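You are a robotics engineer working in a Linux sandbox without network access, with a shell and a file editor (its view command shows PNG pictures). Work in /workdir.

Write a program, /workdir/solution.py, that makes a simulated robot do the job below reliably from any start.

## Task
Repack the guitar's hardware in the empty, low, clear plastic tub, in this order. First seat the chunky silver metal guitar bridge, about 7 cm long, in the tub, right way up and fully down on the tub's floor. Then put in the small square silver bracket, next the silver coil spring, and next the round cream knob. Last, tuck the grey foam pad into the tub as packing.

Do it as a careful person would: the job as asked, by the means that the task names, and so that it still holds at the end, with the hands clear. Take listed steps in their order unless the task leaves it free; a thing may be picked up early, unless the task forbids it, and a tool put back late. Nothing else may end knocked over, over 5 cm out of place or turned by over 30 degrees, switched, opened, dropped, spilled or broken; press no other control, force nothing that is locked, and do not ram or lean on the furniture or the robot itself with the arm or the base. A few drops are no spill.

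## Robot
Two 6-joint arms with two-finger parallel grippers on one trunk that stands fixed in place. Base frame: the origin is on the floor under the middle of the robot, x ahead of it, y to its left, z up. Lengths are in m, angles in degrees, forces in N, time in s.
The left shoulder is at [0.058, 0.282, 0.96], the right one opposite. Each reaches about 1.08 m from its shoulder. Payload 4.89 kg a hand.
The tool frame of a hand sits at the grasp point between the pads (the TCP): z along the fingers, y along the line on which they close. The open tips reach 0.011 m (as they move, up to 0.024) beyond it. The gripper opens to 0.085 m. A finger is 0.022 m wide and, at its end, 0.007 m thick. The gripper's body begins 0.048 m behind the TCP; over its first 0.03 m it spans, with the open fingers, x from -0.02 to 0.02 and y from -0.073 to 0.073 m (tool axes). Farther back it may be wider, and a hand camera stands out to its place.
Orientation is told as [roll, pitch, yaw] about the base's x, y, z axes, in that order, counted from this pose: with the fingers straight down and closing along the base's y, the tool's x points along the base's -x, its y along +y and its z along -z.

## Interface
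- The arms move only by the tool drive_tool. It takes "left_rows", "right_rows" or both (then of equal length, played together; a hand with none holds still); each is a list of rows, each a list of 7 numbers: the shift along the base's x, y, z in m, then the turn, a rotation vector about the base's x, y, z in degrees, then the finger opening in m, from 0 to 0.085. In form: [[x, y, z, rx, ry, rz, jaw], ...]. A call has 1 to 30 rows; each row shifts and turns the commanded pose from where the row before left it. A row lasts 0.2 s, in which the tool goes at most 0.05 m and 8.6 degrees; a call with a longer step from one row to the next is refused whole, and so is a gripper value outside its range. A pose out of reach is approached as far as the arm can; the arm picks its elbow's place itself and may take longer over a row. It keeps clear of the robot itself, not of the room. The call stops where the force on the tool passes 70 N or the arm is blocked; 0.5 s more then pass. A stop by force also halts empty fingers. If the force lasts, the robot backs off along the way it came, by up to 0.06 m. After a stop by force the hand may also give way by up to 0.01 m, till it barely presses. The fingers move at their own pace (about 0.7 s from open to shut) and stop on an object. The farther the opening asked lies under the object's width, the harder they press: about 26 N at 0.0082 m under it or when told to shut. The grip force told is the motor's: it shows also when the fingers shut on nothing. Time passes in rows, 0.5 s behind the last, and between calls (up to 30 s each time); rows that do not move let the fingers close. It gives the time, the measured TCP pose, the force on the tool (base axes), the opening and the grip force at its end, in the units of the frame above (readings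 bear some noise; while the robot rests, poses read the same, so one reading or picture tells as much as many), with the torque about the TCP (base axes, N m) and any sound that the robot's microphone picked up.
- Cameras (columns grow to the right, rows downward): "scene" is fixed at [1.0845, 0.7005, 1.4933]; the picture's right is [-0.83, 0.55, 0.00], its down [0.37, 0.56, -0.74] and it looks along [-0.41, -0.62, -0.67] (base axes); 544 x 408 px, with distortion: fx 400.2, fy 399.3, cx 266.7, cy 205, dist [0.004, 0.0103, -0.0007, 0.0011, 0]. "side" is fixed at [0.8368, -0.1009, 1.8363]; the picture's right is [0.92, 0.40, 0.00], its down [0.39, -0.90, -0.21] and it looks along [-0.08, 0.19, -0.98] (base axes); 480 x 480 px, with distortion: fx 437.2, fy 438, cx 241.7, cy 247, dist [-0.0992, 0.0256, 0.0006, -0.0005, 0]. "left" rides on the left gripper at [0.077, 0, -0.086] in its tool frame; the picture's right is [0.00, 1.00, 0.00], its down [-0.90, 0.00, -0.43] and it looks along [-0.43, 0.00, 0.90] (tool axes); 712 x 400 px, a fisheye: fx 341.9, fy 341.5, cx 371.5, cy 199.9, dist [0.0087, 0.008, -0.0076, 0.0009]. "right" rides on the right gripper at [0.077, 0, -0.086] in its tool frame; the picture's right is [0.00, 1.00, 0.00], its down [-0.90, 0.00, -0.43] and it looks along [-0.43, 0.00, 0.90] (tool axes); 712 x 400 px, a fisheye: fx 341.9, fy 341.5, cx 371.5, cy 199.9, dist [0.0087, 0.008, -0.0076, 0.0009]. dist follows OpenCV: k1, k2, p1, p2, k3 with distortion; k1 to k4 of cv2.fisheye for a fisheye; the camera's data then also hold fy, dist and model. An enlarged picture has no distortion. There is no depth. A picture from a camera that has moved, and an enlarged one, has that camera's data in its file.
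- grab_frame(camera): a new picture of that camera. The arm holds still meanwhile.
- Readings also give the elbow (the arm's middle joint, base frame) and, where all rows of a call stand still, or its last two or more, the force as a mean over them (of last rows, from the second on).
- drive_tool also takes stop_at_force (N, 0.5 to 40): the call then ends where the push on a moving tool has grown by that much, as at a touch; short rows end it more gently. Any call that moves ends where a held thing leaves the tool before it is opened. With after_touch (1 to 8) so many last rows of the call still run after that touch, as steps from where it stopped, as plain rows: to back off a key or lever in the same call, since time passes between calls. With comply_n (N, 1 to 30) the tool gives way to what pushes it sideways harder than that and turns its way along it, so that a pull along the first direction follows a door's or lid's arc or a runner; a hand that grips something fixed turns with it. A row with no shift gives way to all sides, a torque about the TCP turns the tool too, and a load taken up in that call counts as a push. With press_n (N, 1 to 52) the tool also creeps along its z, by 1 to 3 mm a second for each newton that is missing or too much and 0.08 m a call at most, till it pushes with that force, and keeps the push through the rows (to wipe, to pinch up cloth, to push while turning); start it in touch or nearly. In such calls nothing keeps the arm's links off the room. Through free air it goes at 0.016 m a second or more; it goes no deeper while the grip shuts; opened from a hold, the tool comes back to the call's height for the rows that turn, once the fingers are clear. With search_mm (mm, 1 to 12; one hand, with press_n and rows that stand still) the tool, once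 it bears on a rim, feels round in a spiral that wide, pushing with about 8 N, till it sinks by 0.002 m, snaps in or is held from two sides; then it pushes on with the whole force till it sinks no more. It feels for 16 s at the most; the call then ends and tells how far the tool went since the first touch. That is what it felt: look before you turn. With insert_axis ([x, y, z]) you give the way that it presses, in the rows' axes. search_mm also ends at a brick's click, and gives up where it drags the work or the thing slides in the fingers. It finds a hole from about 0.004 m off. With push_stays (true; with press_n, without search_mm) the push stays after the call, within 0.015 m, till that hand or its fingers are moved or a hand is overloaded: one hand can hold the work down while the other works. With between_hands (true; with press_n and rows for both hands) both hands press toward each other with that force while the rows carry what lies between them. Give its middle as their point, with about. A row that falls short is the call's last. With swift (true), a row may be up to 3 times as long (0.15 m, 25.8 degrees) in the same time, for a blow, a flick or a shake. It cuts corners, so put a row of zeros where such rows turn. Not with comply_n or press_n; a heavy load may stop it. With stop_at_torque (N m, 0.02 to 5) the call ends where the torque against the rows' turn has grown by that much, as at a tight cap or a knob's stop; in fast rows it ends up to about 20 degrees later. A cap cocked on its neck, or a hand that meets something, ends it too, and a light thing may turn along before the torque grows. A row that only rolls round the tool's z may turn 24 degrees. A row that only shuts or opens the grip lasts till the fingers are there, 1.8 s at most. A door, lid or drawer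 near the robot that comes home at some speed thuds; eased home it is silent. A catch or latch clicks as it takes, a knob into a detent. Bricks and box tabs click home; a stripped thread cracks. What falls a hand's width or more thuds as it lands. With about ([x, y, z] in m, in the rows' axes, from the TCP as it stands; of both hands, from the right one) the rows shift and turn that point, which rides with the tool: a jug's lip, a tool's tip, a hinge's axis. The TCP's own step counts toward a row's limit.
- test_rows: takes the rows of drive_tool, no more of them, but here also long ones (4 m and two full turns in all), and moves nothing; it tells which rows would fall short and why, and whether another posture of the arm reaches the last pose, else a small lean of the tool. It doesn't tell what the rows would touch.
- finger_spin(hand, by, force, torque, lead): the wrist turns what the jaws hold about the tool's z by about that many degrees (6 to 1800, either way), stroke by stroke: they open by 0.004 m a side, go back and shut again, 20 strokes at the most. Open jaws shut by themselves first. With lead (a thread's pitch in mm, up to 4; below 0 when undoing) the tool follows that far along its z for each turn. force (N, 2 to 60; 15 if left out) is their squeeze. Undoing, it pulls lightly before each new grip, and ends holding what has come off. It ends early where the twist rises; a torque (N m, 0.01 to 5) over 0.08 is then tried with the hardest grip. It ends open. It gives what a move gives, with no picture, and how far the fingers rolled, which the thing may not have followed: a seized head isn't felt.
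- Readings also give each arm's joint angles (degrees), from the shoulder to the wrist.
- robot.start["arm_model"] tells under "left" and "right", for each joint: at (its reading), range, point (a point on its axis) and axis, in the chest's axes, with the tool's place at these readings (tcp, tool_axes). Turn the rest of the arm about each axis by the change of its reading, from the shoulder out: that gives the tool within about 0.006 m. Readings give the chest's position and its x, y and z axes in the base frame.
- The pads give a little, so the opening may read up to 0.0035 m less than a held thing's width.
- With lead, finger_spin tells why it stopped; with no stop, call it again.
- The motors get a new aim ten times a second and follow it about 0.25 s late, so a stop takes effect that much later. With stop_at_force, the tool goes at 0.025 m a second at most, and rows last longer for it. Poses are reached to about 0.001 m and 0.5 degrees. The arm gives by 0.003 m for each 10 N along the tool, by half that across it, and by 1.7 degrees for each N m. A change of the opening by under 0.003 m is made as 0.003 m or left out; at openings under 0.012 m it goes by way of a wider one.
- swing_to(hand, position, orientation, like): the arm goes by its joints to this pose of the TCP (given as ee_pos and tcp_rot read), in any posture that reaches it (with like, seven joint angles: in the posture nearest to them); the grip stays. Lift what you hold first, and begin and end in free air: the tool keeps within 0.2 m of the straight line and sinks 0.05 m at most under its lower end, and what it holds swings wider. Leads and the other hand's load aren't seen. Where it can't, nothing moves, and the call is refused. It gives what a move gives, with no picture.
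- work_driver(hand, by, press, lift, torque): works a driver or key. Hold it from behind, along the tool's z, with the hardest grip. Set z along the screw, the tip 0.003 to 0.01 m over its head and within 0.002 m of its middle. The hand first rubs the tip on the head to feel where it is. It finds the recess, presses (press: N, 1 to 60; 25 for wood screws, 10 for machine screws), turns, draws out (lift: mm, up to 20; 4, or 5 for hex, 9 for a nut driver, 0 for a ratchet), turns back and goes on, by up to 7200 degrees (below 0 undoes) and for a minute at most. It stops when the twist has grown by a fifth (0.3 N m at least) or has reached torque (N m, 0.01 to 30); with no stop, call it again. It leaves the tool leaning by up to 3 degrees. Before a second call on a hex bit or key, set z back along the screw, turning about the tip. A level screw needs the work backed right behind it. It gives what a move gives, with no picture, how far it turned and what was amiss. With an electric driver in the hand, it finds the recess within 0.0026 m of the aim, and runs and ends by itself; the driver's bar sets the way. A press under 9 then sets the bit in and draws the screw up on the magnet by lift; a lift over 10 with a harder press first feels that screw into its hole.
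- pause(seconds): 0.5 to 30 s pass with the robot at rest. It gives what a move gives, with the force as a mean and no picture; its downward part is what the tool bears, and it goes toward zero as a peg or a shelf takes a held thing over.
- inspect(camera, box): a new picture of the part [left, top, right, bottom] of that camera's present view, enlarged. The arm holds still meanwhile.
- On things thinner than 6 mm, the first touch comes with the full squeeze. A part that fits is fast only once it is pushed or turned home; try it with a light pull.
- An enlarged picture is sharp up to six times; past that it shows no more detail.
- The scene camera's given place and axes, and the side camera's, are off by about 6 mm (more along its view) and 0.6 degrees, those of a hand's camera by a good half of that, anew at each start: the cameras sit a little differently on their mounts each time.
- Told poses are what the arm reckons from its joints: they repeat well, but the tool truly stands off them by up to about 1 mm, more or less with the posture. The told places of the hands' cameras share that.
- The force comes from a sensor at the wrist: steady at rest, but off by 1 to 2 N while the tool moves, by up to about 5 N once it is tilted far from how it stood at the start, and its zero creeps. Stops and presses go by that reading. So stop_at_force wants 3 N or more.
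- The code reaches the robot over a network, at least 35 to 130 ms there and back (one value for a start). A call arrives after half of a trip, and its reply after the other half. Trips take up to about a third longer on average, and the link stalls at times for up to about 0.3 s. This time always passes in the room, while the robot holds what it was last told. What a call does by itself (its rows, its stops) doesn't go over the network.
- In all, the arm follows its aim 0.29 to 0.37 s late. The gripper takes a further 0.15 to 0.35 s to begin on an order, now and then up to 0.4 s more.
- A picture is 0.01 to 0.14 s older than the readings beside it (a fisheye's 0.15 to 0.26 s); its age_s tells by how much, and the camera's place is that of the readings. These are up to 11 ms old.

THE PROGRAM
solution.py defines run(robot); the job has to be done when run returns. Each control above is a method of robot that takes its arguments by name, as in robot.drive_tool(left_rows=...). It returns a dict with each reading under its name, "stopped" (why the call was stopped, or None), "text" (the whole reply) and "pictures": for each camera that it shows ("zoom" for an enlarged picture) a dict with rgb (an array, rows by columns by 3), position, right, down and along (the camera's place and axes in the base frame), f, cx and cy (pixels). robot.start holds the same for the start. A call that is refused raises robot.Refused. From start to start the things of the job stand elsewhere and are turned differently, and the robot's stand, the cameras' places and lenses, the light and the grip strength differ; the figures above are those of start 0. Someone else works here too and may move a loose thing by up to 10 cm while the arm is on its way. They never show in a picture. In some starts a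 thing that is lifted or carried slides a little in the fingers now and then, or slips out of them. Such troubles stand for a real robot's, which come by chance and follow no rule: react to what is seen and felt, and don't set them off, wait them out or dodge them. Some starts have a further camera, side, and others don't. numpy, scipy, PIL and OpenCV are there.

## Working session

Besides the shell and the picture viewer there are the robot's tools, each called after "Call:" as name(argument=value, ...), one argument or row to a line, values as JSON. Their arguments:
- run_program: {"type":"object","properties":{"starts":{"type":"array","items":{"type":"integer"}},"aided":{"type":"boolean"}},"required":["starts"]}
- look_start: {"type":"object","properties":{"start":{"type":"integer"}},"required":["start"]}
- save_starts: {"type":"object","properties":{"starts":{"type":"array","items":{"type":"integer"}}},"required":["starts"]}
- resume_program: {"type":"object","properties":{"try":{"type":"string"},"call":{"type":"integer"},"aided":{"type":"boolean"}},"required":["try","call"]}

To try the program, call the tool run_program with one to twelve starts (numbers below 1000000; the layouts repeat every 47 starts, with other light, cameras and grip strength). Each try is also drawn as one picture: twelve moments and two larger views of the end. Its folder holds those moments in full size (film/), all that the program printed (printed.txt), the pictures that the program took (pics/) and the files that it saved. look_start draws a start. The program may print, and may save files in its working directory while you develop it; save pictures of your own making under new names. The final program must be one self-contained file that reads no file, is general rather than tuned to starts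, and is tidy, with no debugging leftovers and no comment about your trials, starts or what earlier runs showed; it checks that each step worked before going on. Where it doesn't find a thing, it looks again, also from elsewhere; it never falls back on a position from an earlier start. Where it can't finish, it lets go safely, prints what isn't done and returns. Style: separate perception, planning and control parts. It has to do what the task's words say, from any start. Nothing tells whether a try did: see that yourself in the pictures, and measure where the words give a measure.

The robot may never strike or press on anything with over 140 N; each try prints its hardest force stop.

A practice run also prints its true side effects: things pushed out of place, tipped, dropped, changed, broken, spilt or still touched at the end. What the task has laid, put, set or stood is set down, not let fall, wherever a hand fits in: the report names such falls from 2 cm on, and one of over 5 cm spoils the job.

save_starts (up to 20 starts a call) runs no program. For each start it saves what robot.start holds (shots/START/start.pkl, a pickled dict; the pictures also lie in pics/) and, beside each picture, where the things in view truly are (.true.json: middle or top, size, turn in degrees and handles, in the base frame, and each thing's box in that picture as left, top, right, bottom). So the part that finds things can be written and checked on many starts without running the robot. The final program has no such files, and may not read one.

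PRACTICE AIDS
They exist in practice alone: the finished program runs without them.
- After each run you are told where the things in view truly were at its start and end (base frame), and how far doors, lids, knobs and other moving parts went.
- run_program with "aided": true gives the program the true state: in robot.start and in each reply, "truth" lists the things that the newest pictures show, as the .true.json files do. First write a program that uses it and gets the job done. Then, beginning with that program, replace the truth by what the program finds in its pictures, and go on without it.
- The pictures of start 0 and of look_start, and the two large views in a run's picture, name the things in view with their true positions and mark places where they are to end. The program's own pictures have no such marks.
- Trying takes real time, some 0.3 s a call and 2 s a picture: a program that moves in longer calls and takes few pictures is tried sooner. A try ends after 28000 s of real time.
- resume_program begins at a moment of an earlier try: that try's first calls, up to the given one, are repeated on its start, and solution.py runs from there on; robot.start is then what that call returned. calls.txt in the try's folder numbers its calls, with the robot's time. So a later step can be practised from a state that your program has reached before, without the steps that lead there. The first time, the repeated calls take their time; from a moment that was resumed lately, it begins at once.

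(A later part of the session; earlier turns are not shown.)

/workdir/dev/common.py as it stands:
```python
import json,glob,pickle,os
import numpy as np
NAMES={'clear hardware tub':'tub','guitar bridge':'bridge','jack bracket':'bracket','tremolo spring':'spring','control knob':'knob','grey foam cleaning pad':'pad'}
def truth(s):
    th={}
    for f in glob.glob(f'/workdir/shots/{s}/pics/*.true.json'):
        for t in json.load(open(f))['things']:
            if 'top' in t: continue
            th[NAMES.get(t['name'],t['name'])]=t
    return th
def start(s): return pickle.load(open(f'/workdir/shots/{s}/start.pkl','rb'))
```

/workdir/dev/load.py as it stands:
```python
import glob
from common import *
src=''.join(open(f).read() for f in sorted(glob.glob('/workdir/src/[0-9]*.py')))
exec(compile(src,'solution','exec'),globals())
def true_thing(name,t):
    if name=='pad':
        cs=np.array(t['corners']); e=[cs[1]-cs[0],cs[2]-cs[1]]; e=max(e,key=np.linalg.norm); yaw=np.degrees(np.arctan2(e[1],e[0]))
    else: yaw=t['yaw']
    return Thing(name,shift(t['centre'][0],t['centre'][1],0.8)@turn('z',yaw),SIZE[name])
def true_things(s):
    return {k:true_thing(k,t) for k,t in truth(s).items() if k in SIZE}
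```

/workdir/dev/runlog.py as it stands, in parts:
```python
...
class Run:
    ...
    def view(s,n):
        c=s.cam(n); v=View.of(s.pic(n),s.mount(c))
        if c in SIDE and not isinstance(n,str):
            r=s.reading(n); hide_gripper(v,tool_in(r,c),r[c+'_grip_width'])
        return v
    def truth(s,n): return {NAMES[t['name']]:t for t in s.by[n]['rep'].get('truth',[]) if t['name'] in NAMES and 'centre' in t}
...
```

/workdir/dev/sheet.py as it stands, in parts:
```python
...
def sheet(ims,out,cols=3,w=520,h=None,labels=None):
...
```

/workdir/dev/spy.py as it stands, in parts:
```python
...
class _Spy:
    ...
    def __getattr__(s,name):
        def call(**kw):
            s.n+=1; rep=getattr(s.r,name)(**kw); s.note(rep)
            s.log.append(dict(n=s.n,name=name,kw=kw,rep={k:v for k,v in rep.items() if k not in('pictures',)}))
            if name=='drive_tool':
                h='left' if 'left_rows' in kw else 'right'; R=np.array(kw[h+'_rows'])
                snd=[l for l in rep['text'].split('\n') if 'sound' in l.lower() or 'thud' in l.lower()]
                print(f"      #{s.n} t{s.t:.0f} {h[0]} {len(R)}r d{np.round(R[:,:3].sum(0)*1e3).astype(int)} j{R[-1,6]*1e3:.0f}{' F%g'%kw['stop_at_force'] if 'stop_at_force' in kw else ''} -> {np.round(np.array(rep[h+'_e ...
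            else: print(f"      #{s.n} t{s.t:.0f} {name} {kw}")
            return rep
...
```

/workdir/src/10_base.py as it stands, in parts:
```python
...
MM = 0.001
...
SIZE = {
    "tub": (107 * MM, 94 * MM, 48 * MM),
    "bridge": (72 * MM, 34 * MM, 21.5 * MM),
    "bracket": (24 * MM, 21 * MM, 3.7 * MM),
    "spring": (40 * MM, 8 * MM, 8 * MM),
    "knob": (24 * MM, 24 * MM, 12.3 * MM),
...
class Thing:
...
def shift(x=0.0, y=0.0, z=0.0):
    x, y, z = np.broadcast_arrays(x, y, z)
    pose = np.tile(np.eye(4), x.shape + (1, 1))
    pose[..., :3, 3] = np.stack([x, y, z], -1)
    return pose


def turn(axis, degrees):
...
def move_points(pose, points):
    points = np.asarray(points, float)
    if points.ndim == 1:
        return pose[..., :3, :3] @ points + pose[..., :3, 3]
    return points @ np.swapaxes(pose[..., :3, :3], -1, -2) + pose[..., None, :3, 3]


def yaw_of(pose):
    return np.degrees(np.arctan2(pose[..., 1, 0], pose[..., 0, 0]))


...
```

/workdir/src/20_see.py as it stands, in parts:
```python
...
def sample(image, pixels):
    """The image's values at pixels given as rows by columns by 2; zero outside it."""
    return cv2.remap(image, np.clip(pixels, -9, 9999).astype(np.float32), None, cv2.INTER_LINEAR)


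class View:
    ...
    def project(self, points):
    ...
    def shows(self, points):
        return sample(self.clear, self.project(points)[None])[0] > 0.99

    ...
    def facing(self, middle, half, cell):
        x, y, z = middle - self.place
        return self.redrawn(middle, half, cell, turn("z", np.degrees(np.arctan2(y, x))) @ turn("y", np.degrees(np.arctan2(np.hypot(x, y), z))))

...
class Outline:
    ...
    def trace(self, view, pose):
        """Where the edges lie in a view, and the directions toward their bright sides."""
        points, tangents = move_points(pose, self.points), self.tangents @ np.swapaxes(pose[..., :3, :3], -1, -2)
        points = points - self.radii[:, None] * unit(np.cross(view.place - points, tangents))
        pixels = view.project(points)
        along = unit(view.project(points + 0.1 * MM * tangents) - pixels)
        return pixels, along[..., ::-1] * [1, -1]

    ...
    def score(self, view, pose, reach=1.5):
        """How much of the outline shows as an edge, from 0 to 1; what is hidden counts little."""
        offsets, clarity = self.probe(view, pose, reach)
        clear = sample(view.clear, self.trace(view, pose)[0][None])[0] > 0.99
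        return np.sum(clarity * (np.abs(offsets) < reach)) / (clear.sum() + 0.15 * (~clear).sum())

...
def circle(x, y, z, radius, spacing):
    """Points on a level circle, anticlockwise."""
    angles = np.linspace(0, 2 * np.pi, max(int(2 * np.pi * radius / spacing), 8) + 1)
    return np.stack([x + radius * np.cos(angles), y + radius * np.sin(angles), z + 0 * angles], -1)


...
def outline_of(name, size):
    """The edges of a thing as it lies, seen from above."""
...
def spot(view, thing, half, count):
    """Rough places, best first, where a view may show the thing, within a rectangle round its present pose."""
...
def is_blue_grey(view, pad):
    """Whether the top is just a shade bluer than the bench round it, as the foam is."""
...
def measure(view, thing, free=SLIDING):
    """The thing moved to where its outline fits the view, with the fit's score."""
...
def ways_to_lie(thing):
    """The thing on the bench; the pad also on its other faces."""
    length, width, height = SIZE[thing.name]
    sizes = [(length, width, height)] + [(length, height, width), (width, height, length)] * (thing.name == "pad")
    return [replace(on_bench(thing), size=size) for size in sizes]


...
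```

View /workdir/runs/014_start100/film.png

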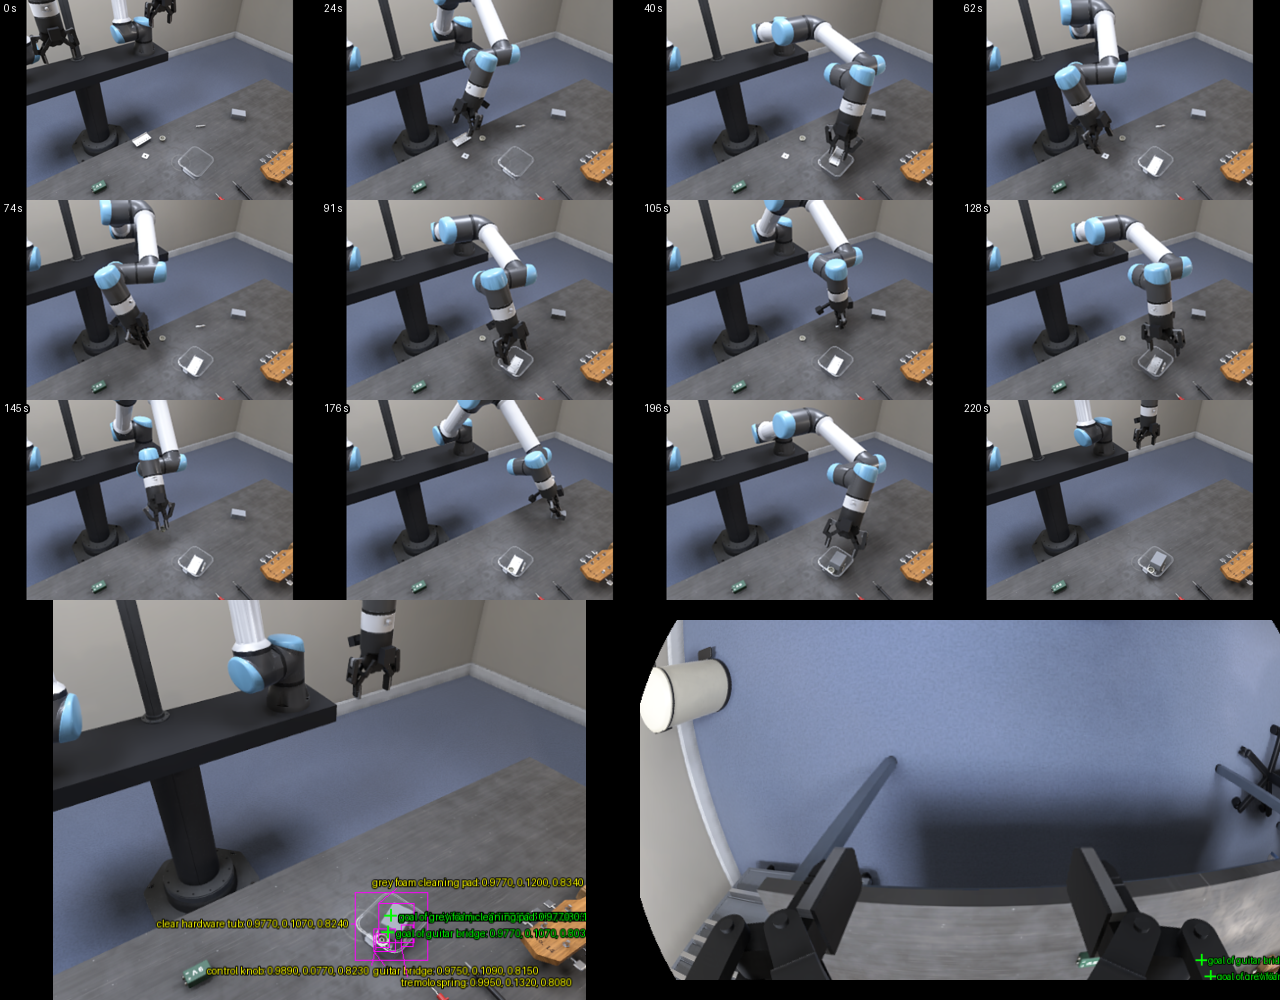

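```bash
cd /workdir; grep -v '^      #' runs/013_start78/trace.txt | awk '/pack\(pad/{f=1} f' | cut -c1-200 | head -24; grep -n "inspect\|grab" runs/013_start78/trace.txt | tail -12 | cut -c1-120;  echo; grep -v '^      #' runs/013_start70/trace.txt | awk '/pack\(bracket/{f=1} f' | cut -c1-200 | head -44
```

```text
pack(pad)
take(Pick(right pad[860.4  88.2 800. ] y46 t0.0 s0.97 [err [ 0.4 -2.8  0. ] yaw 46.2 @244] w39 lean40 c5))
  look_closely -> (None, None)
pad: the pad is not where it was
account_for(right)
  look_closely -> (None, None)
pack(pad)
search(pad)
  _search -> pad[860.2  88.2 800. ] y46 t0.0 s0.97 [err [ 0.2 -2.8  0. ] yaw 46.2 @254]
take(Pick(right pad[860.2  88.2 800. ] y46 t0.0 s0.97 [err [ 0.2 -2.8  0. ] yaw 46.2 @254] w39 lean40 c5))
  look_closely -> (None, None)
pad: the pad is not where it was
account_for(right)
  look_closely -> (None, None)
pack(pad)
search(pad)
  _search -> pad[860.2  88.2 800. ] y46 t0.0 s0.97 [err [ 0.2 -2.8  0. ] yaw 46.2 @264]
take(Pick(right pad[860.2  88.2 800. ] y46 t0.0 s0.97 [err [ 0.2 -2.8  0. ] yaw 46.2 @264] w39 lean40 c5))
  look_closely -> (None, None)
pad: the pad is not where it was
account_for(right)
  look_closely -> (None, None)
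pack(pad)
search(pad)
662:      #378 t743 inspect {'camera': 'right', 'box': [206, 0, 537, 278]}
666:      #379 t743 inspect {'camera': 'right', 'box': [230, 0, 511, 277]}
667:      #380 t743 grab_frame {'camera': 'right'}
668:      #381 t743 inspect {'camera': 'right', 'box': [206, 0, 537, 278]}
673:      #383 t751 grab_frame {'camera': 'side'}
674:      #384 t751 inspect {'camera': 'side', 'box': [206, 336, 272, 401]}
678:      #386 t760 inspect {'camera': 'right', 'box': [231, 0, 514, 278]}
679:      #387 t760 grab_frame {'camera': 'right'}
680:      #388 t760 inspect {'camera': 'right', 'box': [208, 0, 540, 278]}
684:      #389 t760 inspect {'camera': 'right', 'box': [231, 0, 514, 278]}
685:      #390 t760 grab_frame {'camera': 'right'}
686:      #391 t760 inspect {'camera': 'right', 'box': [208, 0, 540, 278]}

pack(bracket)
take(Pick(right bracket[ 706.3 -232.3  800. ] y-5 t0.0 s0.97 [err [-0.7  3.7 -0.1] yaw 0.2 @20] w21 lean5 c1))
  look_closely -> (bracket[ 707.2 -235.7  800. ] y-5 t0.0 s0.95 [err [ 0.2  0.3 -0.1] yaw -0.1 @22], .)
  lower -> -0.0003
  close_on -> False
bracket: the fingers missed the bracket
account_for(right)
  look_closely -> (bracket[ 759.4 -195.   800. ] y-8 t0.0 s0.94 [err [ 0.4 -0.  -0.1] yaw -0.4 @33], .)
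pack(bracket)
take(Pick(right bracket[ 759.4 -195.   800. ] y-8 t0.0 s0.94 [err [ 0.4 -0.  -0.1] yaw -0.4 @33] w21 lean5 c1))
  look_closely -> (bracket[ 758.9 -195.2  800. ] y-8 t0.0 s0.95 [err [-0.1 -0.2 -0.1] yaw -0.3 @35], .)
  lower -> -0.0002
  close_on -> False
bracket: the fingers missed the bracket
account_for(right)
  look_closely -> (bracket[ 758.3 -199.3  800. ] y-8 t0.0 s0.95 [err [ 0.3  0.7 -0.1] yaw 0.2 @43], .)
pack(bracket)
take(Pick(right bracket[ 758.3 -199.3  800. ] y-8 t0.0 s0.95 [err [ 0.3  0.7 -0.1] yaw 0.2 @43] w24 lean0 c1))
  look_closely -> (bracket[ 757.8 -199.2  800. ] y-8 t0.0 s0.98 [err [-0.2  0.8 -0.1] yaw 0.1 @45], .)
  lower -> -0.0003
  close_on -> True
INJECT bracket at 0.060 row 4/8
LANDED bracket {'name': 'jack bracket', 'centre': [0.767, -0.125, 0.802], 'size': [0.024, 0.021, 0.004], 'yaw': 87.0, 'tilt': 0, 'foot_top_z': [0.8, 0.803], 'n': 54} TUB [0.749, -0.036, 0.824] [0.102,
bracket: the bracket slipped out
account_for(right)
  look_closely -> (tub[748.7 -36.1 800. ] y-43 t0.0 s0.92 [err [-0.3 -0.1  0. ] yaw 0.1 @57], .)
  look_closely -> (bracket[ 766.4 -124.8  800. ] y-93 t0.0 s0.98 [err [-0.6  0.2 -0.1] yaw 0.1 @60], .)
pack(bracket)
take(Pick(right bracket[ 766.4 -124.8  800. ] y87 t0.0 s0.98 [err [-0.6  0.2 -0.1] yaw 0.1 @60] w21 lean5 c1))
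  look_closely -> (bracket[ 766.6 -125.1  800. ] y87 t0.0 s0.98 [err [-0.4 -0.1 -0.1] yaw 0.0 @62], .)
  lower -> -0.0002
  close_on -> True
bracket: the bracket slipped out
account_for(right)
  look_closely -> (bracket[ 776.5 -126.   800. ] y85 t0.0 s0.98 [err [-0.5 -0.  -0.1] yaw -0.2 @71], .)
pack(bracket)
take(Pick(right bracket[ 776.5 -126.   800. ] y85 t0.0 s0.98 [err [-0.5 -0.  -0.1] yaw -0.2 @71] w21 lean5 c1))
  look_closely -> (bracket[ 776.6 -126.   800. ] y85 t0.0 s0.98 [err [-0.4  0.  -0.1] yaw -0.2 @73], .)
  lower -> -0.0003
  close_on -> True
put_in(right, Drop(at [769. -42. 816.] y-7 fall0 c4))
bracket: the bracket slipped out
account_for(right)
  look_closely -> (tub[748.6 -36.1 800. ] y-43 t0.0 s0.92 [err [-0.4 -0.1  0. ] yaw 0.1 @83], .)
```

```bash
cd /workdir/dev; python3 runlog.py 013_start78 384 386 387 388; awk '/#35 /{f=1} f' ../runs/013_start70/trace.txt | head -12 | cut -c1-200
```

```text
      #35 t77 inspect {'camera': 'right', 'box': [296, 124, 452, 280]}
  look_closely -> (bracket[ 758.9 -195.2  800. ] y-8 t0.0 s0.95 [err [-0.1 -0.2 -0.1] yaw -0.3 @35], .)
      #36 t79 r 3r d[0 0 0] j35 -> [ 759.6 -194.8  878.5] w34.7 g0.0 f[-0.6, -0.1, -0.1]  
      #37 t83 r 17r d[  0   0 -57] j35 F4 -> [ 760.1 -194.6  823.9] w35.3 g0.6 f[-1.1, 0.3, 3.3]  
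  lower -> -0.0002
      #38 t85 r 4r d[0 0 2] j35 -> [ 760.1 -194.7  824. ] w35.3 g0.2 f[-0.1, 0.0, 0.7]  
      #39 t87 r 3r d[0 0 0] j9 -> [ 760.3 -194.3  828.5] w8.4 g0.0 f[-0.1, 0.8, 1.2] stopped in row 3 (right hand): the held thing left the tool; the commanded pose is now the measured one 
  close_on -> False
      #40 t89 r 3r d[0 0 0] j35 -> [ 760.3 -194.3  828.5] w35.3 g0.1 f[-0.6, 0.7, -0.1]  
bracket: the fingers missed the bracket
      #41 t91 r 9r d[ 0  0 62] j35 -> [ 760.  -194.3  889.9] w35.3 g0.0 f[0.1, 0.2, -0.1]  
account_for(right)
```

View /workdir/view/a.png

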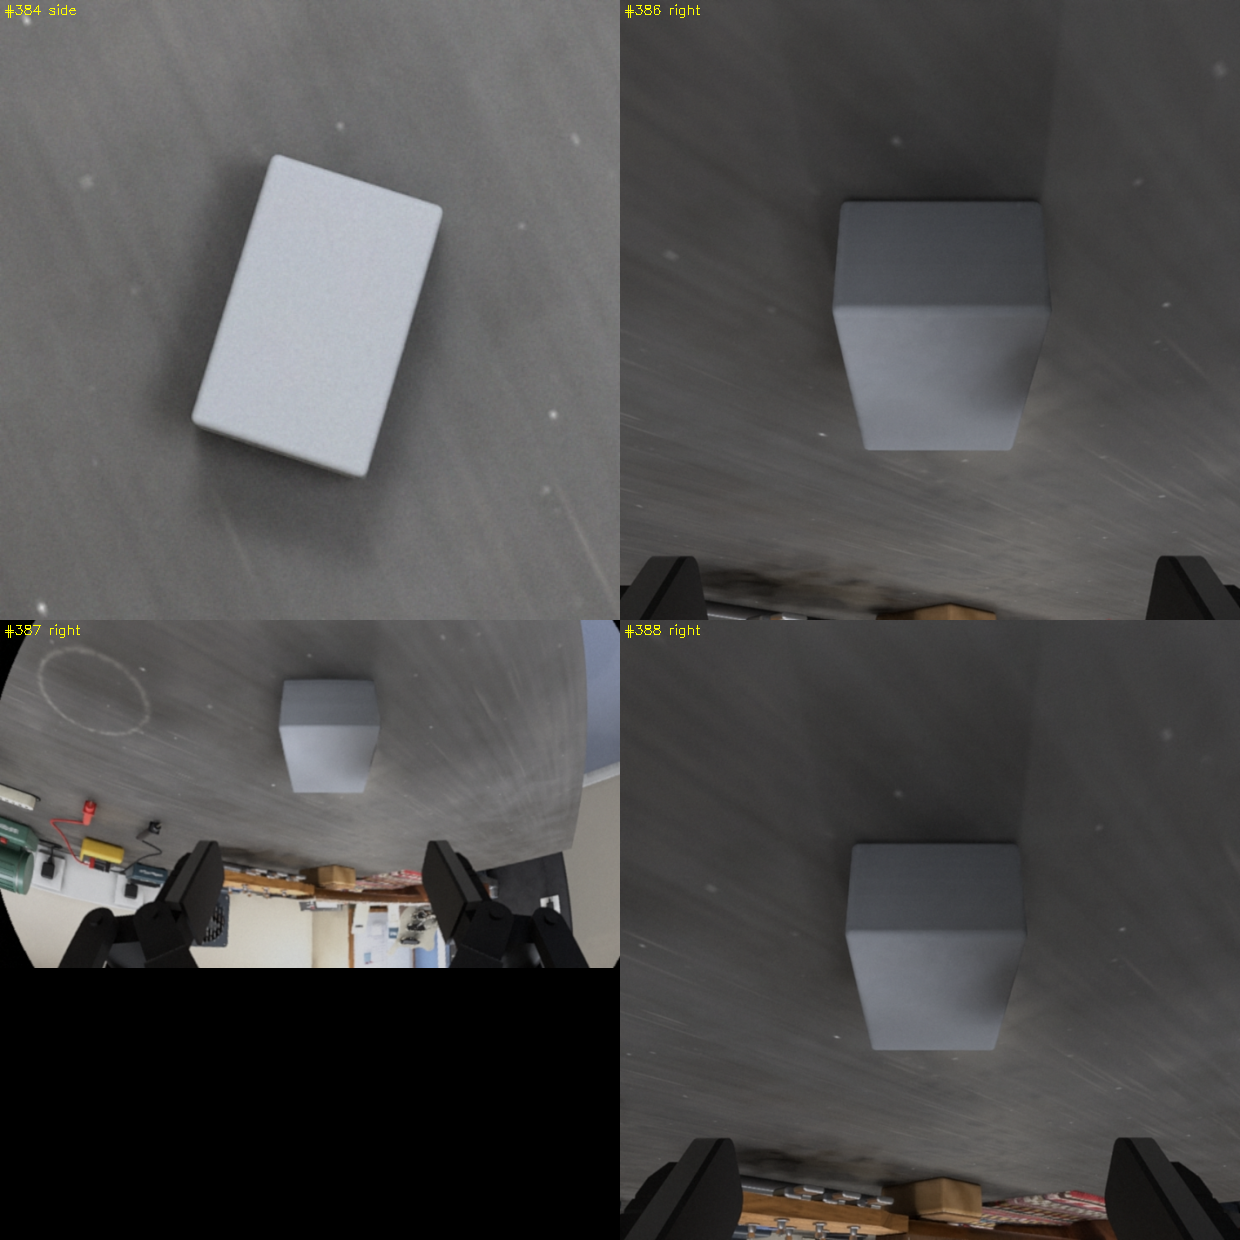

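```bash
cd /workdir/dev; cat > t1.py <<'E'
from runlog import *
R=Run('013_start78')
th=Thing('pad',shift(0.8602,0.0882,0.8)@turn('z',46),SIZE['pad'])
for n in (386,388):
    v=R.view(n); print(v.place)
    for g in ways_to_lie(th):
        for hit in spot(v,g,0.025,3):
            m=measure(v,hit); o=outline_of('pad',m.size)
            close=v.facing(m.middle,0.75*m.size[0]+0.008,0.0009)
            print(n,np.round(np.array(g.size)*1e3),hit.place*1e3,round(hit.score,2),'->',m.place*1e3,round(yaw_of(m.pose)),round(m.score,2),round(o.score(close,m.pose),2),is_blue_grey(v,m))
    pad=th
    top = move_points(pad.pose, circle(0, 0, pad.size[2], 8 * MM, MM))
    ring = move_points(pad.pose, circle(0, 0, 0, 0.7 * pad.size[0] + 12 * MM, 5 * MM))
    colours = [np.log(sample(v.rgb, v.project(points)[None])[0][v.shows(points)] + 10) for points in (top, ring)]
    print(np.subtract(*(np.median(colour - colour.mean(1, keepdims=True), 0) for colour in colours)).round(3)*100)
E
python3 t1.py
```

```text
[0.78 0.   0.9 ]
386 [60. 39. 28.] [860.2  90.  800. ] 0.74 -> [859.48  90.53 800.  ] 47 0.65 0.65 True
386 [60. 39. 28.] [844.   73.8 800. ] 0.41 -> [843.22  73.34 800.  ] 46 0.34 0.34 True
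386 [60. 39. 28.] [845.8  55.8 800. ] 0.28 -> [844.74  59.03 800.  ] 88 0.06 0.06 True
386 [60. 28. 39.] [844.  72. 800.] 0.71 -> [845.69  72.19 800.  ] 47 0.44 0.44 True
386 [60. 28. 39.] [827.8  75.6 800. ] 0.29 -> [829.17  77.5  800.  ] -43 0.3 0.3 True
386 [60. 28. 39.] [840.4  48.6 800. ] 0.27 -> [839.8   45.65 800.  ] 79 0.05 0.05 True
386 [39. 28. 60.] [829.6  64.8 800. ] 0.39 -> [829.52  77.33 800.  ] 83 0.06 0.09 False
386 [39. 28. 60.] [818.8  52.2 800. ] 0.38 -> [817.79  50.49 800.  ] 47 0.34 0.29 True
386 [39. 28. 60.] [840.4  57.6 800. ] 0.33 -> [841.07  56.49 800.  ] 8 0.07 0.07 True
[-4.5 -0.5  5.3]
[0.78 0.   0.9 ]
388 [60. 39. 28.] [860.2  90.  800. ] 0.75 -> [859.51  90.58 800.  ] 47 0.65 0.65 True
388 [60. 39. 28.] [844.   73.8 800. ] 0.42 -> [843.15  73.31 800.  ] 46 0.34 0.34 True
388 [60. 39. 28.] [845.8  55.8 800. ] 0.28 -> [844.71  58.96 800.  ] 88 0.05 0.06 True
388 [60. 28. 39.] [844.  72. 800.] 0.71 -> [845.63  72.18 800.  ] 47 0.45 0.44 True
388 [60. 28. 39.] [847.6  97.2 800. ] 0.42 -> [844.87  94.34 800.  ] 137 0.29 0.29 True
388 [60. 28. 39.] [827.8  75.6 800. ] 0.29 -> [829.25  77.65 800.  ] -43 0.3 0.3 True
388 [39. 28. 60.] [829.6  64.8 800. ] 0.39 -> [828.97  58.21 800.  ] 86 0.06 0.05 True
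388 [39. 28. 60.] [818.8  52.2 800. ] 0.38 -> [817.72  50.49 800.  ] 47 0.35 0.29 True
388 [39. 28. 60.] [840.4  57.6 800. ] 0.34 -> [840.45  55.   800.  ] 5 0.08 0.08 True
[-4.4 -0.7  5.2]
```

```bash
cd /workdir; cat > dev/scores.py <<'E'
import glob,re,sys,numpy as np,collections
S=collections.defaultdict(list)
for f in sorted(glob.glob('/workdir/runs/*/trace.txt')):
    if f.split('/')[-2][:3]<(sys.argv[1] if len(sys.argv)>1 else '010'): continue
    for l in open(f):
        m=re.match(r'  (look_closely|_search) -> \(?(\w+)\[.*? s([\d.]+) \[err \[(.*?)\]',l)
        if m:
            e=np.array(m[4].split(),float)
            S[m[1],m[2]].append((float(m[3]),np.hypot(*e[:2]),f.split('/')[-2]))
for k in sorted(S):
    a=np.array([x[:2] for x in S[k]]); ok=a[:,1]<(5 if k[0]=='look_closely' else 15)
    print(k,len(a),'true lowest',np.sort(a[ok,0])[:8],'median',np.median(a[ok,0]),'| off:',[(s,round(e),r[:3]+r[9:]) for s,e,r in S[k] if e>=(5 if k[0]=='look_closely' else 15)][:6])
E
python3 dev/scores.py
```

```text
('_search', 'bracket') 37 true lowest [0.91 0.94 0.95 0.96 0.96 0.96 0.97 0.97] median 0.97 | off: [(0.98, 20, '01371')]
('_search', 'bridge') 37 true lowest [0.68 0.96 0.97 0.97 0.97 0.97 0.97 0.97] median 0.98 | off: [(0.98, 17, '01371')]
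('_search', 'knob') 36 true lowest [0.94 0.94 0.95 0.95 0.95 0.95 0.95 0.95] median 0.96 | off: [(0.97, 18, '01371')]
('_search', 'pad') 55 true lowest [0.74 0.94 0.95 0.95 0.95 0.95 0.95 0.95] median 0.96 | off: [(0.78, 296, '01011'), (0.78, 295, '01011'), (0.78, 293, '01011'), (0.77, 294, '01011'), (0.76, 268, '0118'), (0.94, 17, '01262')]
('_search', 'spring') 42 true lowest [0.64 0.82 0.86 0.87 0.87 0.88 0.88 0.89] median 0.91 | off: [(0.91, 22, '01370'), (0.9, 22, '01370'), (0.89, 22, '01370'), (0.93, 15, '01371'), (0.74, 50, '01372'), (0.6, 92, '01377')]
('_search', 'tub') 36 true lowest [0.86 0.86 0.88 0.89 0.89 0.89 0.9  0.9 ] median 0.91 | off: [(0.89, 16, '01371')]
('look_closely', 'bracket') 64 true lowest [0.74 0.76 0.89 0.89 0.89 0.92 0.92 0.92] median 0.95 | off: []
('look_closely', 'bridge') 96 true lowest [0.67 0.7  0.84 0.86 0.87 0.89 0.89 0.9 ] median 0.97 | off: []
('look_closely', 'knob') 35 true lowest [0.92 0.93 0.94 0.94 0.94 0.94 0.94 0.94] median 0.96 | off: []
('look_closely', 'pad') 36 true lowest [0.75 0.81 0.83 0.83 0.84 0.84 0.86 0.86] median 0.91 | off: [(0.77, 141, '01011'), (0.74, 311, '01011'), (0.74, 309, '01011'), (0.74, 309, '01011'), (0.77, 310, '01011')]
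('look_closely', 'spring') 50 true lowest [0.66 0.9  0.9  0.91 0.91 0.91 0.91 0.91] median 0.93 | off: [(0.92, 5, '01111'), (0.74, 8, '01111'), (0.58, 20, '01129'), (0.9, 5, '01134'), (0.65, 5, '01138'), (0.91, 5, '01259')]
('look_closely', 'tub') 339 true lowest [0.53 0.57 0.62 0.63 0.64 0.66 0.66 0.68] median 0.88 | off: [(0.63, 6, '01372')]
```

```bash
cd /workdir/dev; cat > slips.py <<'E'
import glob,pickle,sys,numpy as np,re
from load import *
for f in sorted(glob.glob('/workdir/runs/*/log.pkl')):
    d=f.split('/')[-2]
    if d[:3]<sys.argv[1]: continue
    tr=open(f.replace('log.pkl','trace.txt')).read().split('\n')
    log={e['n']:e for e in pickle.load(open(f,'rb'))}
    n=0;closed=None;inj=False;T={}
    for l in tr:
        m=re.match(r'\s+#(\d+) ',l)
        if m:
            n=int(m[1])
            for t in log[n]['rep'].get('truth',[]):
                if t['name'] in NAMES and 'centre' in t: T[NAMES[t['name']]]=t
        if 'close_on -> True' in l: closed=n; inj=False
        if l.startswith('INJECT'): inj=True
        if 'slipped out' in l and not inj:
            name=l.split('the ')[1].split()[0]
            k=next((k for k in range(closed+1,n+1) if log[k]['rep'].get('stopped') and 'left the tool' in log[k]['rep']['stopped']),n)
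            e=log[k]; h='left' if 'left_rows' in e['kw'] else 'right'; p=np.array(e['rep'][h+'_ee_pos']); p0=np.array(log[closed]['rep'][h+'_ee_pos'])
            print(d,name,'calls',k-closed,'dt %.1f'%(e['rep']['time']-log[closed]['rep']['time']),'up %.0f'%((p-p0)[2]*1e3),'along %.0f'%(np.hypot(*(p-p0)[:2])*1e3),'to tub %.0f'%(np.hypot(*(p[:2]-T['tub']['centre'][:2]))*1e3),'from %.0f'%(np.hypot(*(p0[:2]-T['tub']['centre'][:2]))*1e3),(e['rep']['stopped'] or '')[:18],len(e['kw'][h+'_rows']))
E
python3 slips.py 008; cat ../runs/014_start102/calls.txt | sed -n 20,45p | cut -c1-200
```

```text
20 46.8 s inspect
21 49.1 s drive_tool
22 52.6 s drive_tool
23 53.7 s drive_tool
24 55.9 s drive_tool
25 56.0 s inspect
26 60.0 s drive_tool
27 61.0 s drive_tool
28 62.7 s drive_tool
29 65.0 s drive_tool
30 66.8 s drive_tool
31 68.9 s drive_tool
32 69.0 s inspect
33 78.2 s drive_tool
34 78.2 s inspect
35 80.6 s drive_tool
36 82.1 s drive_tool
37 86.2 s drive_tool
38 87.7 s drive_tool
39 89.3 s drive_tool
40 91.6 s drive_tool
41 95.0 s drive_tool
42 96.1 s drive_tool
43 97.6 s drive_tool
44 100.1 s drive_tool
45 100.1 s inspectTraceback (most recent call last):
  File "/workdir/dev/slips.py", line 6, in <module>
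    tr=open(f.replace('log.pkl','trace.txt')).read().split('\n')
       ~~~~^^^^^^^^^^^^^^^^^^^^^^^^^^^^^^^^^^
FileNotFoundError: [Errno 2] No such file or directory: '/workdir/runs/008_start0/trace.txt'
```

```bash
cd /workdir/dev; sed -i "s|    tr=open(f.replace('log.pkl','trace.txt')).read().split('\\\\n')|    import os; g=f.replace('log.pkl','trace.txt'); tr=open(g if os.path.exists(g) else f.replace('log.pkl','printed.txt')).read().split('\\\\n')|" slips.py; python3 slips.py 008
```

```text
Traceback (most recent call last):
  File "/workdir/dev/slips.py", line 7, in <module>
    log={e['n']:e for e in pickle.load(open(f,'rb'))}
         ~^^^^^
KeyError: 'n'
```

```bash
cd /workdir/dev; python3 slips.py 009; cd ..; grep -l "slipped" runs/0{04,05,06,07,08,09,10,11,12}*/printed.txt | tr '\n' ' '
```

```text
runs/008_start1/printed.txt runs/011_start1/printed.txt runs/011_start27/printed.txt runs/011_start5/printed.txt runs/011_start9/printed.txt runs/012_start51/printed.txt runs/012_start53/printed.txt runs/012_start63/printed.txt Traceback (most recent call last):
  File "/workdir/dev/slips.py", line 7, in <module>
    log={e['n']:e for e in pickle.load(open(f,'rb'))}
         ~^^^^^
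KeyError: 'n'
```

```bash
cd /workdir/dev; python3 slips.py 011
```

```text
011_start1 pad calls 1 dt 2.4 up 55 along 1 to tub 362 from 361  8
011_start27 bridge calls 1 dt 1.8 up 57 along 0 to tub 153 from 153 stopped in row 8 ( 8
011_start27 bridge calls 2 dt 3.8 up 57 along 52 to tub 163 from 215 stopped in row 5 ( 15
011_start5 bridge calls 1 dt 1.4 up 51 along 0 to tub 171 from 171 stopped in row 5 ( 8
011_start9 bridge calls 1 dt 1.6 up 55 along 0 to tub 203 from 203 stopped in row 6 ( 8
011_start9 bridge calls 1 dt 1.6 up 56 along 0 to tub 204 from 204 stopped in row 6 ( 8
012_start51 bracket calls 1 dt 1.5 up 48 along 0 to tub 241 from 240 stopped in row 5 ( 8
012_start53 bracket calls 2 dt 5.3 up 58 along 126 to tub 67 from 190 stopped in row 12  22
012_start53 bracket calls 2 dt 4.3 up 57 along 93 to tub 27 from 103 stopped in row 7 ( 11
012_start63 bracket calls 1 dt 0.9 up 21 along 0 to tub 177 from 177 stopped in row 3 ( 8
012_start63 bracket calls 2 dt 4.6 up 55 along 146 to tub 27 from 173 stopped in row 10  11
013_start70 bracket calls 1 dt 1.2 up 33 along 1 to tub 90 from 90 stopped in row 4 ( 8
013_start70 bracket calls 2 dt 5.4 up 57 along 59 to tub 38 from 94 stopped in row 12  19
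013_start71 bridge calls 1 dt 2.0 up 55 along 0 to tub 76 from 76 stopped in row 6 ( 8
013_start72 bridge calls 1 dt 1.6 up 55 along 0 to tub 94 from 94 stopped in row 7 ( 8
013_start72 bracket calls 1 dt 1.6 up 56 along 0 to tub 89 from 88 stopped in row 7 ( 8
013_start78 bridge calls 2 dt 5.0 up 58 along 142 to tub 232 from 90 stopped in row 11  18
```

```bash
cd /workdir/dev; for s in 69 71 73 75; do echo == $s; grep -n "LANDED" ../runs/013_start$s/trace.txt | tail -1 | cut -c1-260; awk '/LANDED/{b=""} {b=b"\n"$0} END{print b}' ../runs/013_start$s/trace.txt | grep "inspect\|grab" | awk '{printf "%s %s %s; ",$1,substr($3,1,4),$5}'; echo; done; for s in 69 72 73 77 78; do grep LANDED.bridge ../runs/013_start$s/trace.txt | sed -E "s/.*'centre': (\[[^]]*\]).*'yaw': ([-0-9.]*), 'tilt': ([0-9]*).*TUB (\[[^]]*\]).*/$s \1 yaw \2 tilt \3 tub \4/"; done
```

```text
== 69
37:LANDED bridge {'name': 'guitar bridge', 'centre': [0.926, 0.006, 0.807], 'size': [0.072, 0.034, 0.022], 'yaw': 170.0, 'tilt': 166, 'foot_top_z': [0.792, 0.821], 'n': 17} TUB [0.982, 0.074, 0.824] [0.102, 0.088, 0.048]
#20 insp 'left',; #21 insp 'left',; #22 grab 'left'}; #23 insp 'left',; #25 grab 'side'}; #26 insp 'side',; #27 insp 'side',; #28 grab 'scene'}; #29 insp 'scene',; #30 insp 'scene',; #31 insp 'scene',; #33 grab 'left'}; #34 insp 'left',; #36 grab 'left'}; #39 grab 'right'}; #40 insp 'right',; #42 grab 'right'}; 
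== 71
86:LANDED bridge {'name': 'guitar bridge', 'centre': [0.865, 0.005, 0.807], 'size': [0.072, 0.034, 0.022], 'yaw': -166.0, 'tilt': 166, 'foot_top_z': [0.792, 0.821], 'n': 43} TUB [0.852, 0.08, 0.824] [0.102, 0.088, 0.048]
#45 insp 'left',; #46 insp 'left',; #47 grab 'left'}; #48 insp 'left',; #50 grab 'side'}; #51 insp 'side',; #52 insp 'side',; #53 insp 'side',; #54 grab 'scene'}; #55 insp 'scene',; #56 grab 'side'}; #58 insp 'left',; #59 grab 'left'}; #60 insp 'left',; #61 insp 'left',; #62 insp 'left',; #63 grab 'left'}; #64 insp 'left',; #66 grab 'side'}; #67 insp 'side',; #68 insp 'side',; #69 insp 'side',; #70 grab 'scene'}; #71 insp 'scene',; #72 insp 'scene',; #73 insp 'scene',; #75 grab 'left'}; #76 insp 'left',; #77 insp 'left',; #78 insp 'left',; #80 grab 'left'}; #83 grab 'right'}; #84 insp 'right',; #85 insp 'right',; #87 grab 'right'}; 
== 73
145:LANDED bridge {'name': 'guitar bridge', 'centre': [0.872, -0.104, 0.807], 'size': [0.072, 0.034, 0.022], 'yaw': -160.0, 'tilt': 166, 'foot_top_z': [0.792, 0.821], 'n': 77} TUB [0.941, -0.021, 0.824] [0.102, 0.088, 0.048]
#80 insp 'right',; #81 insp 'right',; #82 grab 'right'}; #83 insp 'right',; #85 grab 'side'}; #86 insp 'side',; #87 insp 'side',; #88 insp 'side',; #89 grab 'scene'}; #90 insp 'scene',; #91 insp 'scene',; #93 grab 'left'}; #94 insp 'left',; #96 grab 'left'}; #99 grab 'right'}; #100 insp 'right',; #101 insp 'right',; #103 grab 'right'}; #104 insp 'right',; 
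== 75
63:LANDED bridge {'name': 'guitar bridge', 'centre': [0.823, 0.043, 0.807], 'size': [0.072, 0.034, 0.022], 'yaw': -61.0, 'tilt': 166, 'foot_top_z': [0.792, 0.821], 'n': 31} TUB [0.846, 0.124, 0.824] [0.102, 0.088, 0.048]
#33 insp 'left',; #34 insp 'left',; #35 grab 'left'}; #36 insp 'left',; #38 grab 'side'}; #39 insp 'side',; #40 insp 'side',; #41 insp 'side',; #42 grab 'scene'}; #43 insp 'scene',; #45 grab 'left'}; #46 insp 'left',; #47 insp 'left',; #49 grab 'left'}; #50 insp 'left',; #51 insp 'left',; #54 grab 'right'}; #55 insp 'right',; #56 insp 'right',; #57 insp 'right',; #59 grab 'right'}; #60 insp 'right',; #61 insp 'right',; #62 insp 'right',; 
69 [0.926, 0.006, 0.807] yaw 170.0 tilt 166 tub [0.982, 0.074, 0.824]
72 [0.95, -0.027, 0.811] yaw 174.0 tilt 0 tub [0.97, 0.062, 0.824]
72 [0.942, 0.007, 0.811] yaw -165.0 tilt 0 tub [0.967, 0.082, 0.824]
72 [0.938, -0.006, 0.811] yaw -174.0 tilt 0 tub [0.967, 0.082, 0.824]
73 [0.871, -0.07, 0.811] yaw -19.0 tilt 0 tub [0.881, 0.003, 0.824]
73 [0.85, 0.016, 0.811] yaw -109.0 tilt 0 tub [0.928, -0.018, 0.824]
73 [0.872, -0.104, 0.807] yaw -160.0 tilt 166 tub [0.941, -0.021, 0.824]
77 [0.809, -0.003, 0.811] yaw -11.0 tilt 0 tub [0.785, 0.069, 0.824]
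77 [0.796, 0.16, 0.811] yaw 159.0 tilt 0 tub [0.785, 0.069, 0.824]
77 [0.808, 0.092, 0.811] yaw -118.0 tilt 0 tub [0.786, -0.004, 0.824]
78 [0.914, -0.122, 0.811] yaw -116.0 tilt 0 tub [1.028, -0.144, 0.824]
78 [0.918, -0.122, 0.811] yaw -111.0 tilt 0 tub [1.028, -0.144, 0.824]
78 [0.999, -0.113, 0.811] yaw -78.0 tilt 0 tub [1.083, -0.134, 0.824]
```

```bash
cd /workdir/dev; cat > t2.py <<'E'
from runlog import *
ims=[];lab=[]
for s,ns in ((69,(20,21,26)),(71,(45,46,51)),(73,(80,81,86)),(75,(33,34,39))):
    R=Run(f'013_start{s}')
    for n in ns:
        v=R.view(n); t=R.truth(n).get('bridge') or R.truth(ns[0])['bridge']
        c=v.facing(np.array(t['centre']),0.06,0.0003)
        ims.append(np.clip(c.rgb,0,255).astype(np.uint8)[...,::-1].copy()); lab.append(f'{s} #{n}')
sheet(ims,'/workdir/view/a.png',3,380,None,lab)
E
python3 t2.py
```

```text
(no output)
```

View /workdir/view/a.png

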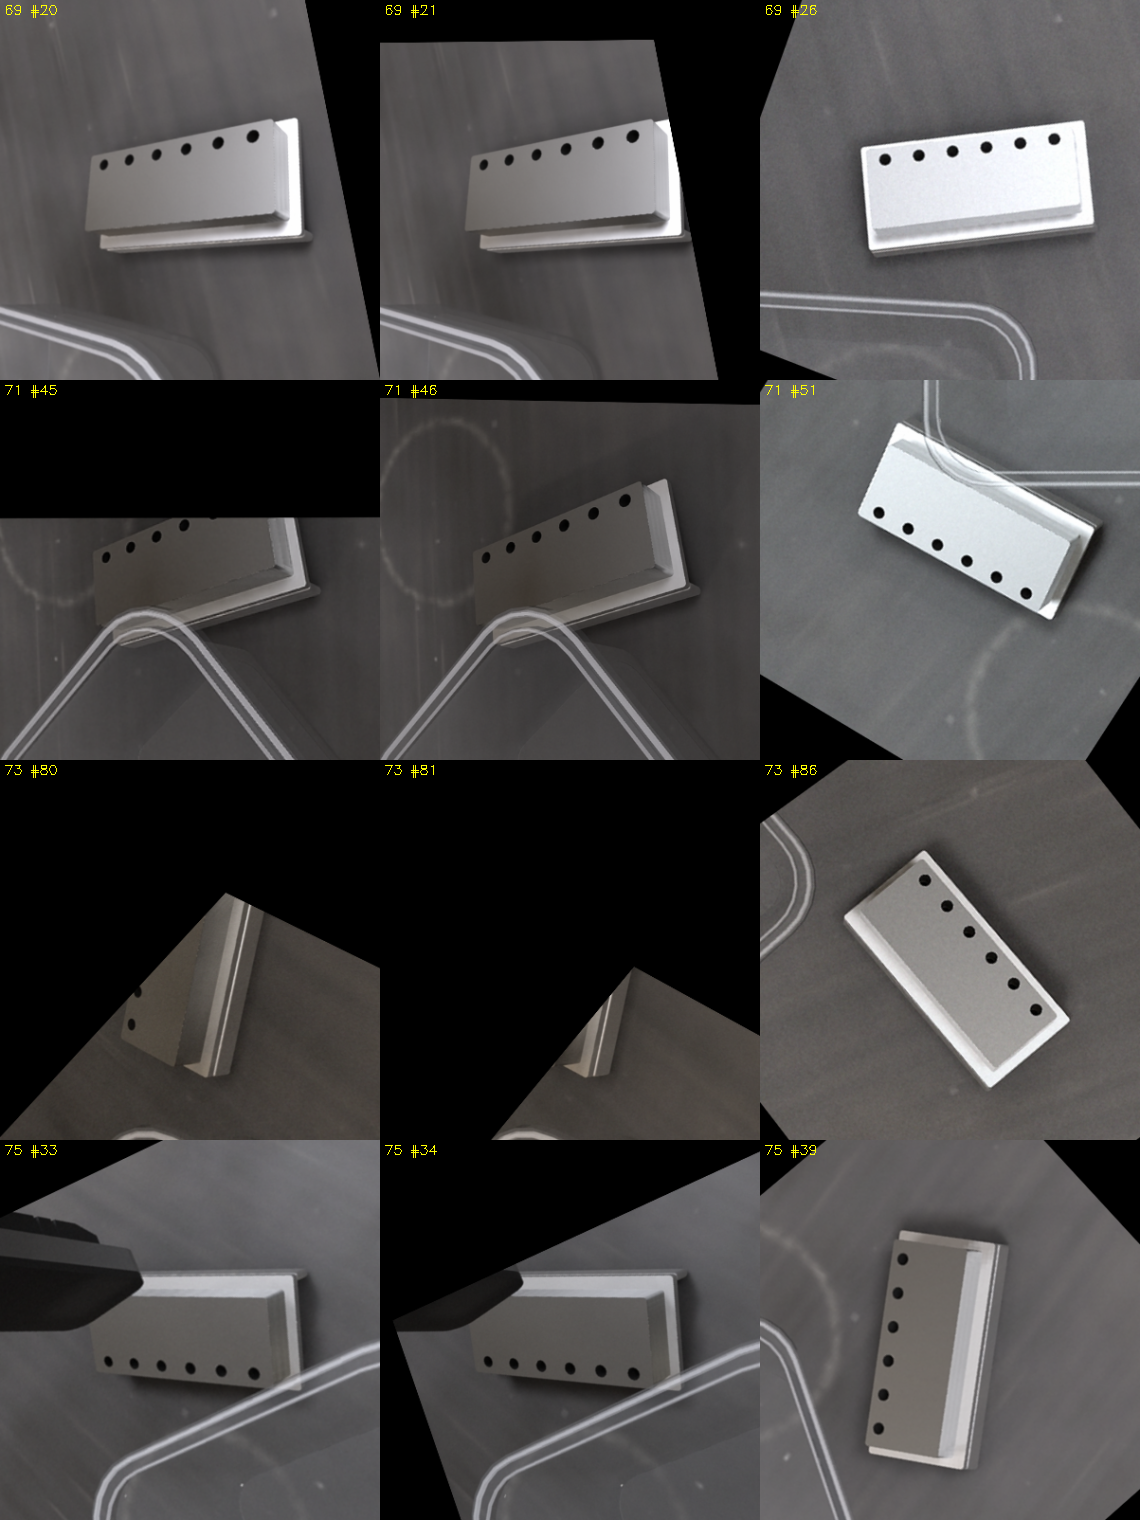

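```bash
cd /workdir/dev; cat > t3.py <<'E'
from runlog import *
for s in (69,70,71,72,73,75,77,78):
    R=Run(f'013_start{s}'); last=None; out=[]
    for e in R.log:
        t=R.truth(e['n']).get('tub')
        if t:
            p=np.array([*t['centre'][:2],t['yaw']/1e3])*1e3
            if last is not None and (np.hypot(*(p-last)[:2])>6 or abs(p-last)[2]>4): out.append(f"#{e['n']} {np.round(p-last).astype(int)} tilt{t.get('tilt')}")
            last=p
    print(s,*out)
E
python3 t3.py; grep -h "INJECT bridge" ../runs/013*/trace.txt | awk '{printf "%s ",$4}'; python3 -c "
import pickle
s=pickle.load(open('/workdir/shots/0/start.pkl','rb')); print([j['range'] for j in s['arm_model']['left']['joints']] if 'joints' in s['arm_model']['left'] else s['arm_model']['left'])" | cut -c1-600
```

```text
69 #15 [ 15  57 -14] tilt0
70 #15 [ 19 -11   3] tilt0 #132 [-27 -30   1] tilt0 #133 [ 8  9 -1] tilt0 #153 [-20 -22   1] tilt0 #174 [11 13  0] tilt0
71 #15 [-3 16 -1] tilt0
72 #15 [29 47 -2] tilt0 #35 [ -3  20 -13] tilt0 #108 [ 0 17  0] tilt0 #198 [-20   0   2] tilt0 #209 [-18  -2   0] tilt0 #220 [-28  -4   1] tilt0
73 #15 [ 5 21 14] tilt0 #46 [  47  -21 -334] tilt0 #75 [13 -3 13] tilt0
75 #14 [15 12 20] tilt0 #29 [17 22 -2] tilt0
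77 #62 [  1 -73 -35] tilt0
78 #15 [ 77 -11  20] tilt0 #42 [55 10 -3] tilt0 #173 [  3 -17  -2] tilt0 #192 [  2 -17  -3] tilt0
0.074 0.045 0.061 0.114 0.059 0.098 0.106 0.073 0.079 0.098 0.054 0.055 0.082 0.109 0.063 0.069 0.114 0.067 {'at': [1.1, -3.25, 0.0, 98.06, 94.85, 89.96, 1.11], 'range': [[-170.0, 170.0], [-95.0, 112.0], [0.0, 0.0], [2.0, 164.0], [-66.0, 273.0], [-170.0, 170.0], [-175.0, 175.0]], 'point': [[0.06, 0.42, 0.0], [0.0574, 0.282, 0.0], [0.0574, 0.282, 0.0], [0.0358, 0.4135, 0.4243], [0.4263, 0.406, 0.3914], [0.4239, 0.279, 0.3914], [0.5239, 0.277, 0.2915]], 'axis': [[0.0, 0.0, -1.0], [0.0192, 0.9998, 0.0], [0.0, 0.0, 0.0], [0.0192, 0.9998, 0.0], [-0.0192, -0.9998, 0.0], [0.9998, -0.0192, 0.0007], [-0.0006, 0.0008, 1.0]], 'slides': [False, False, False, False, False, False, False], 'tcp': [0.524, 0.2769, 0
```

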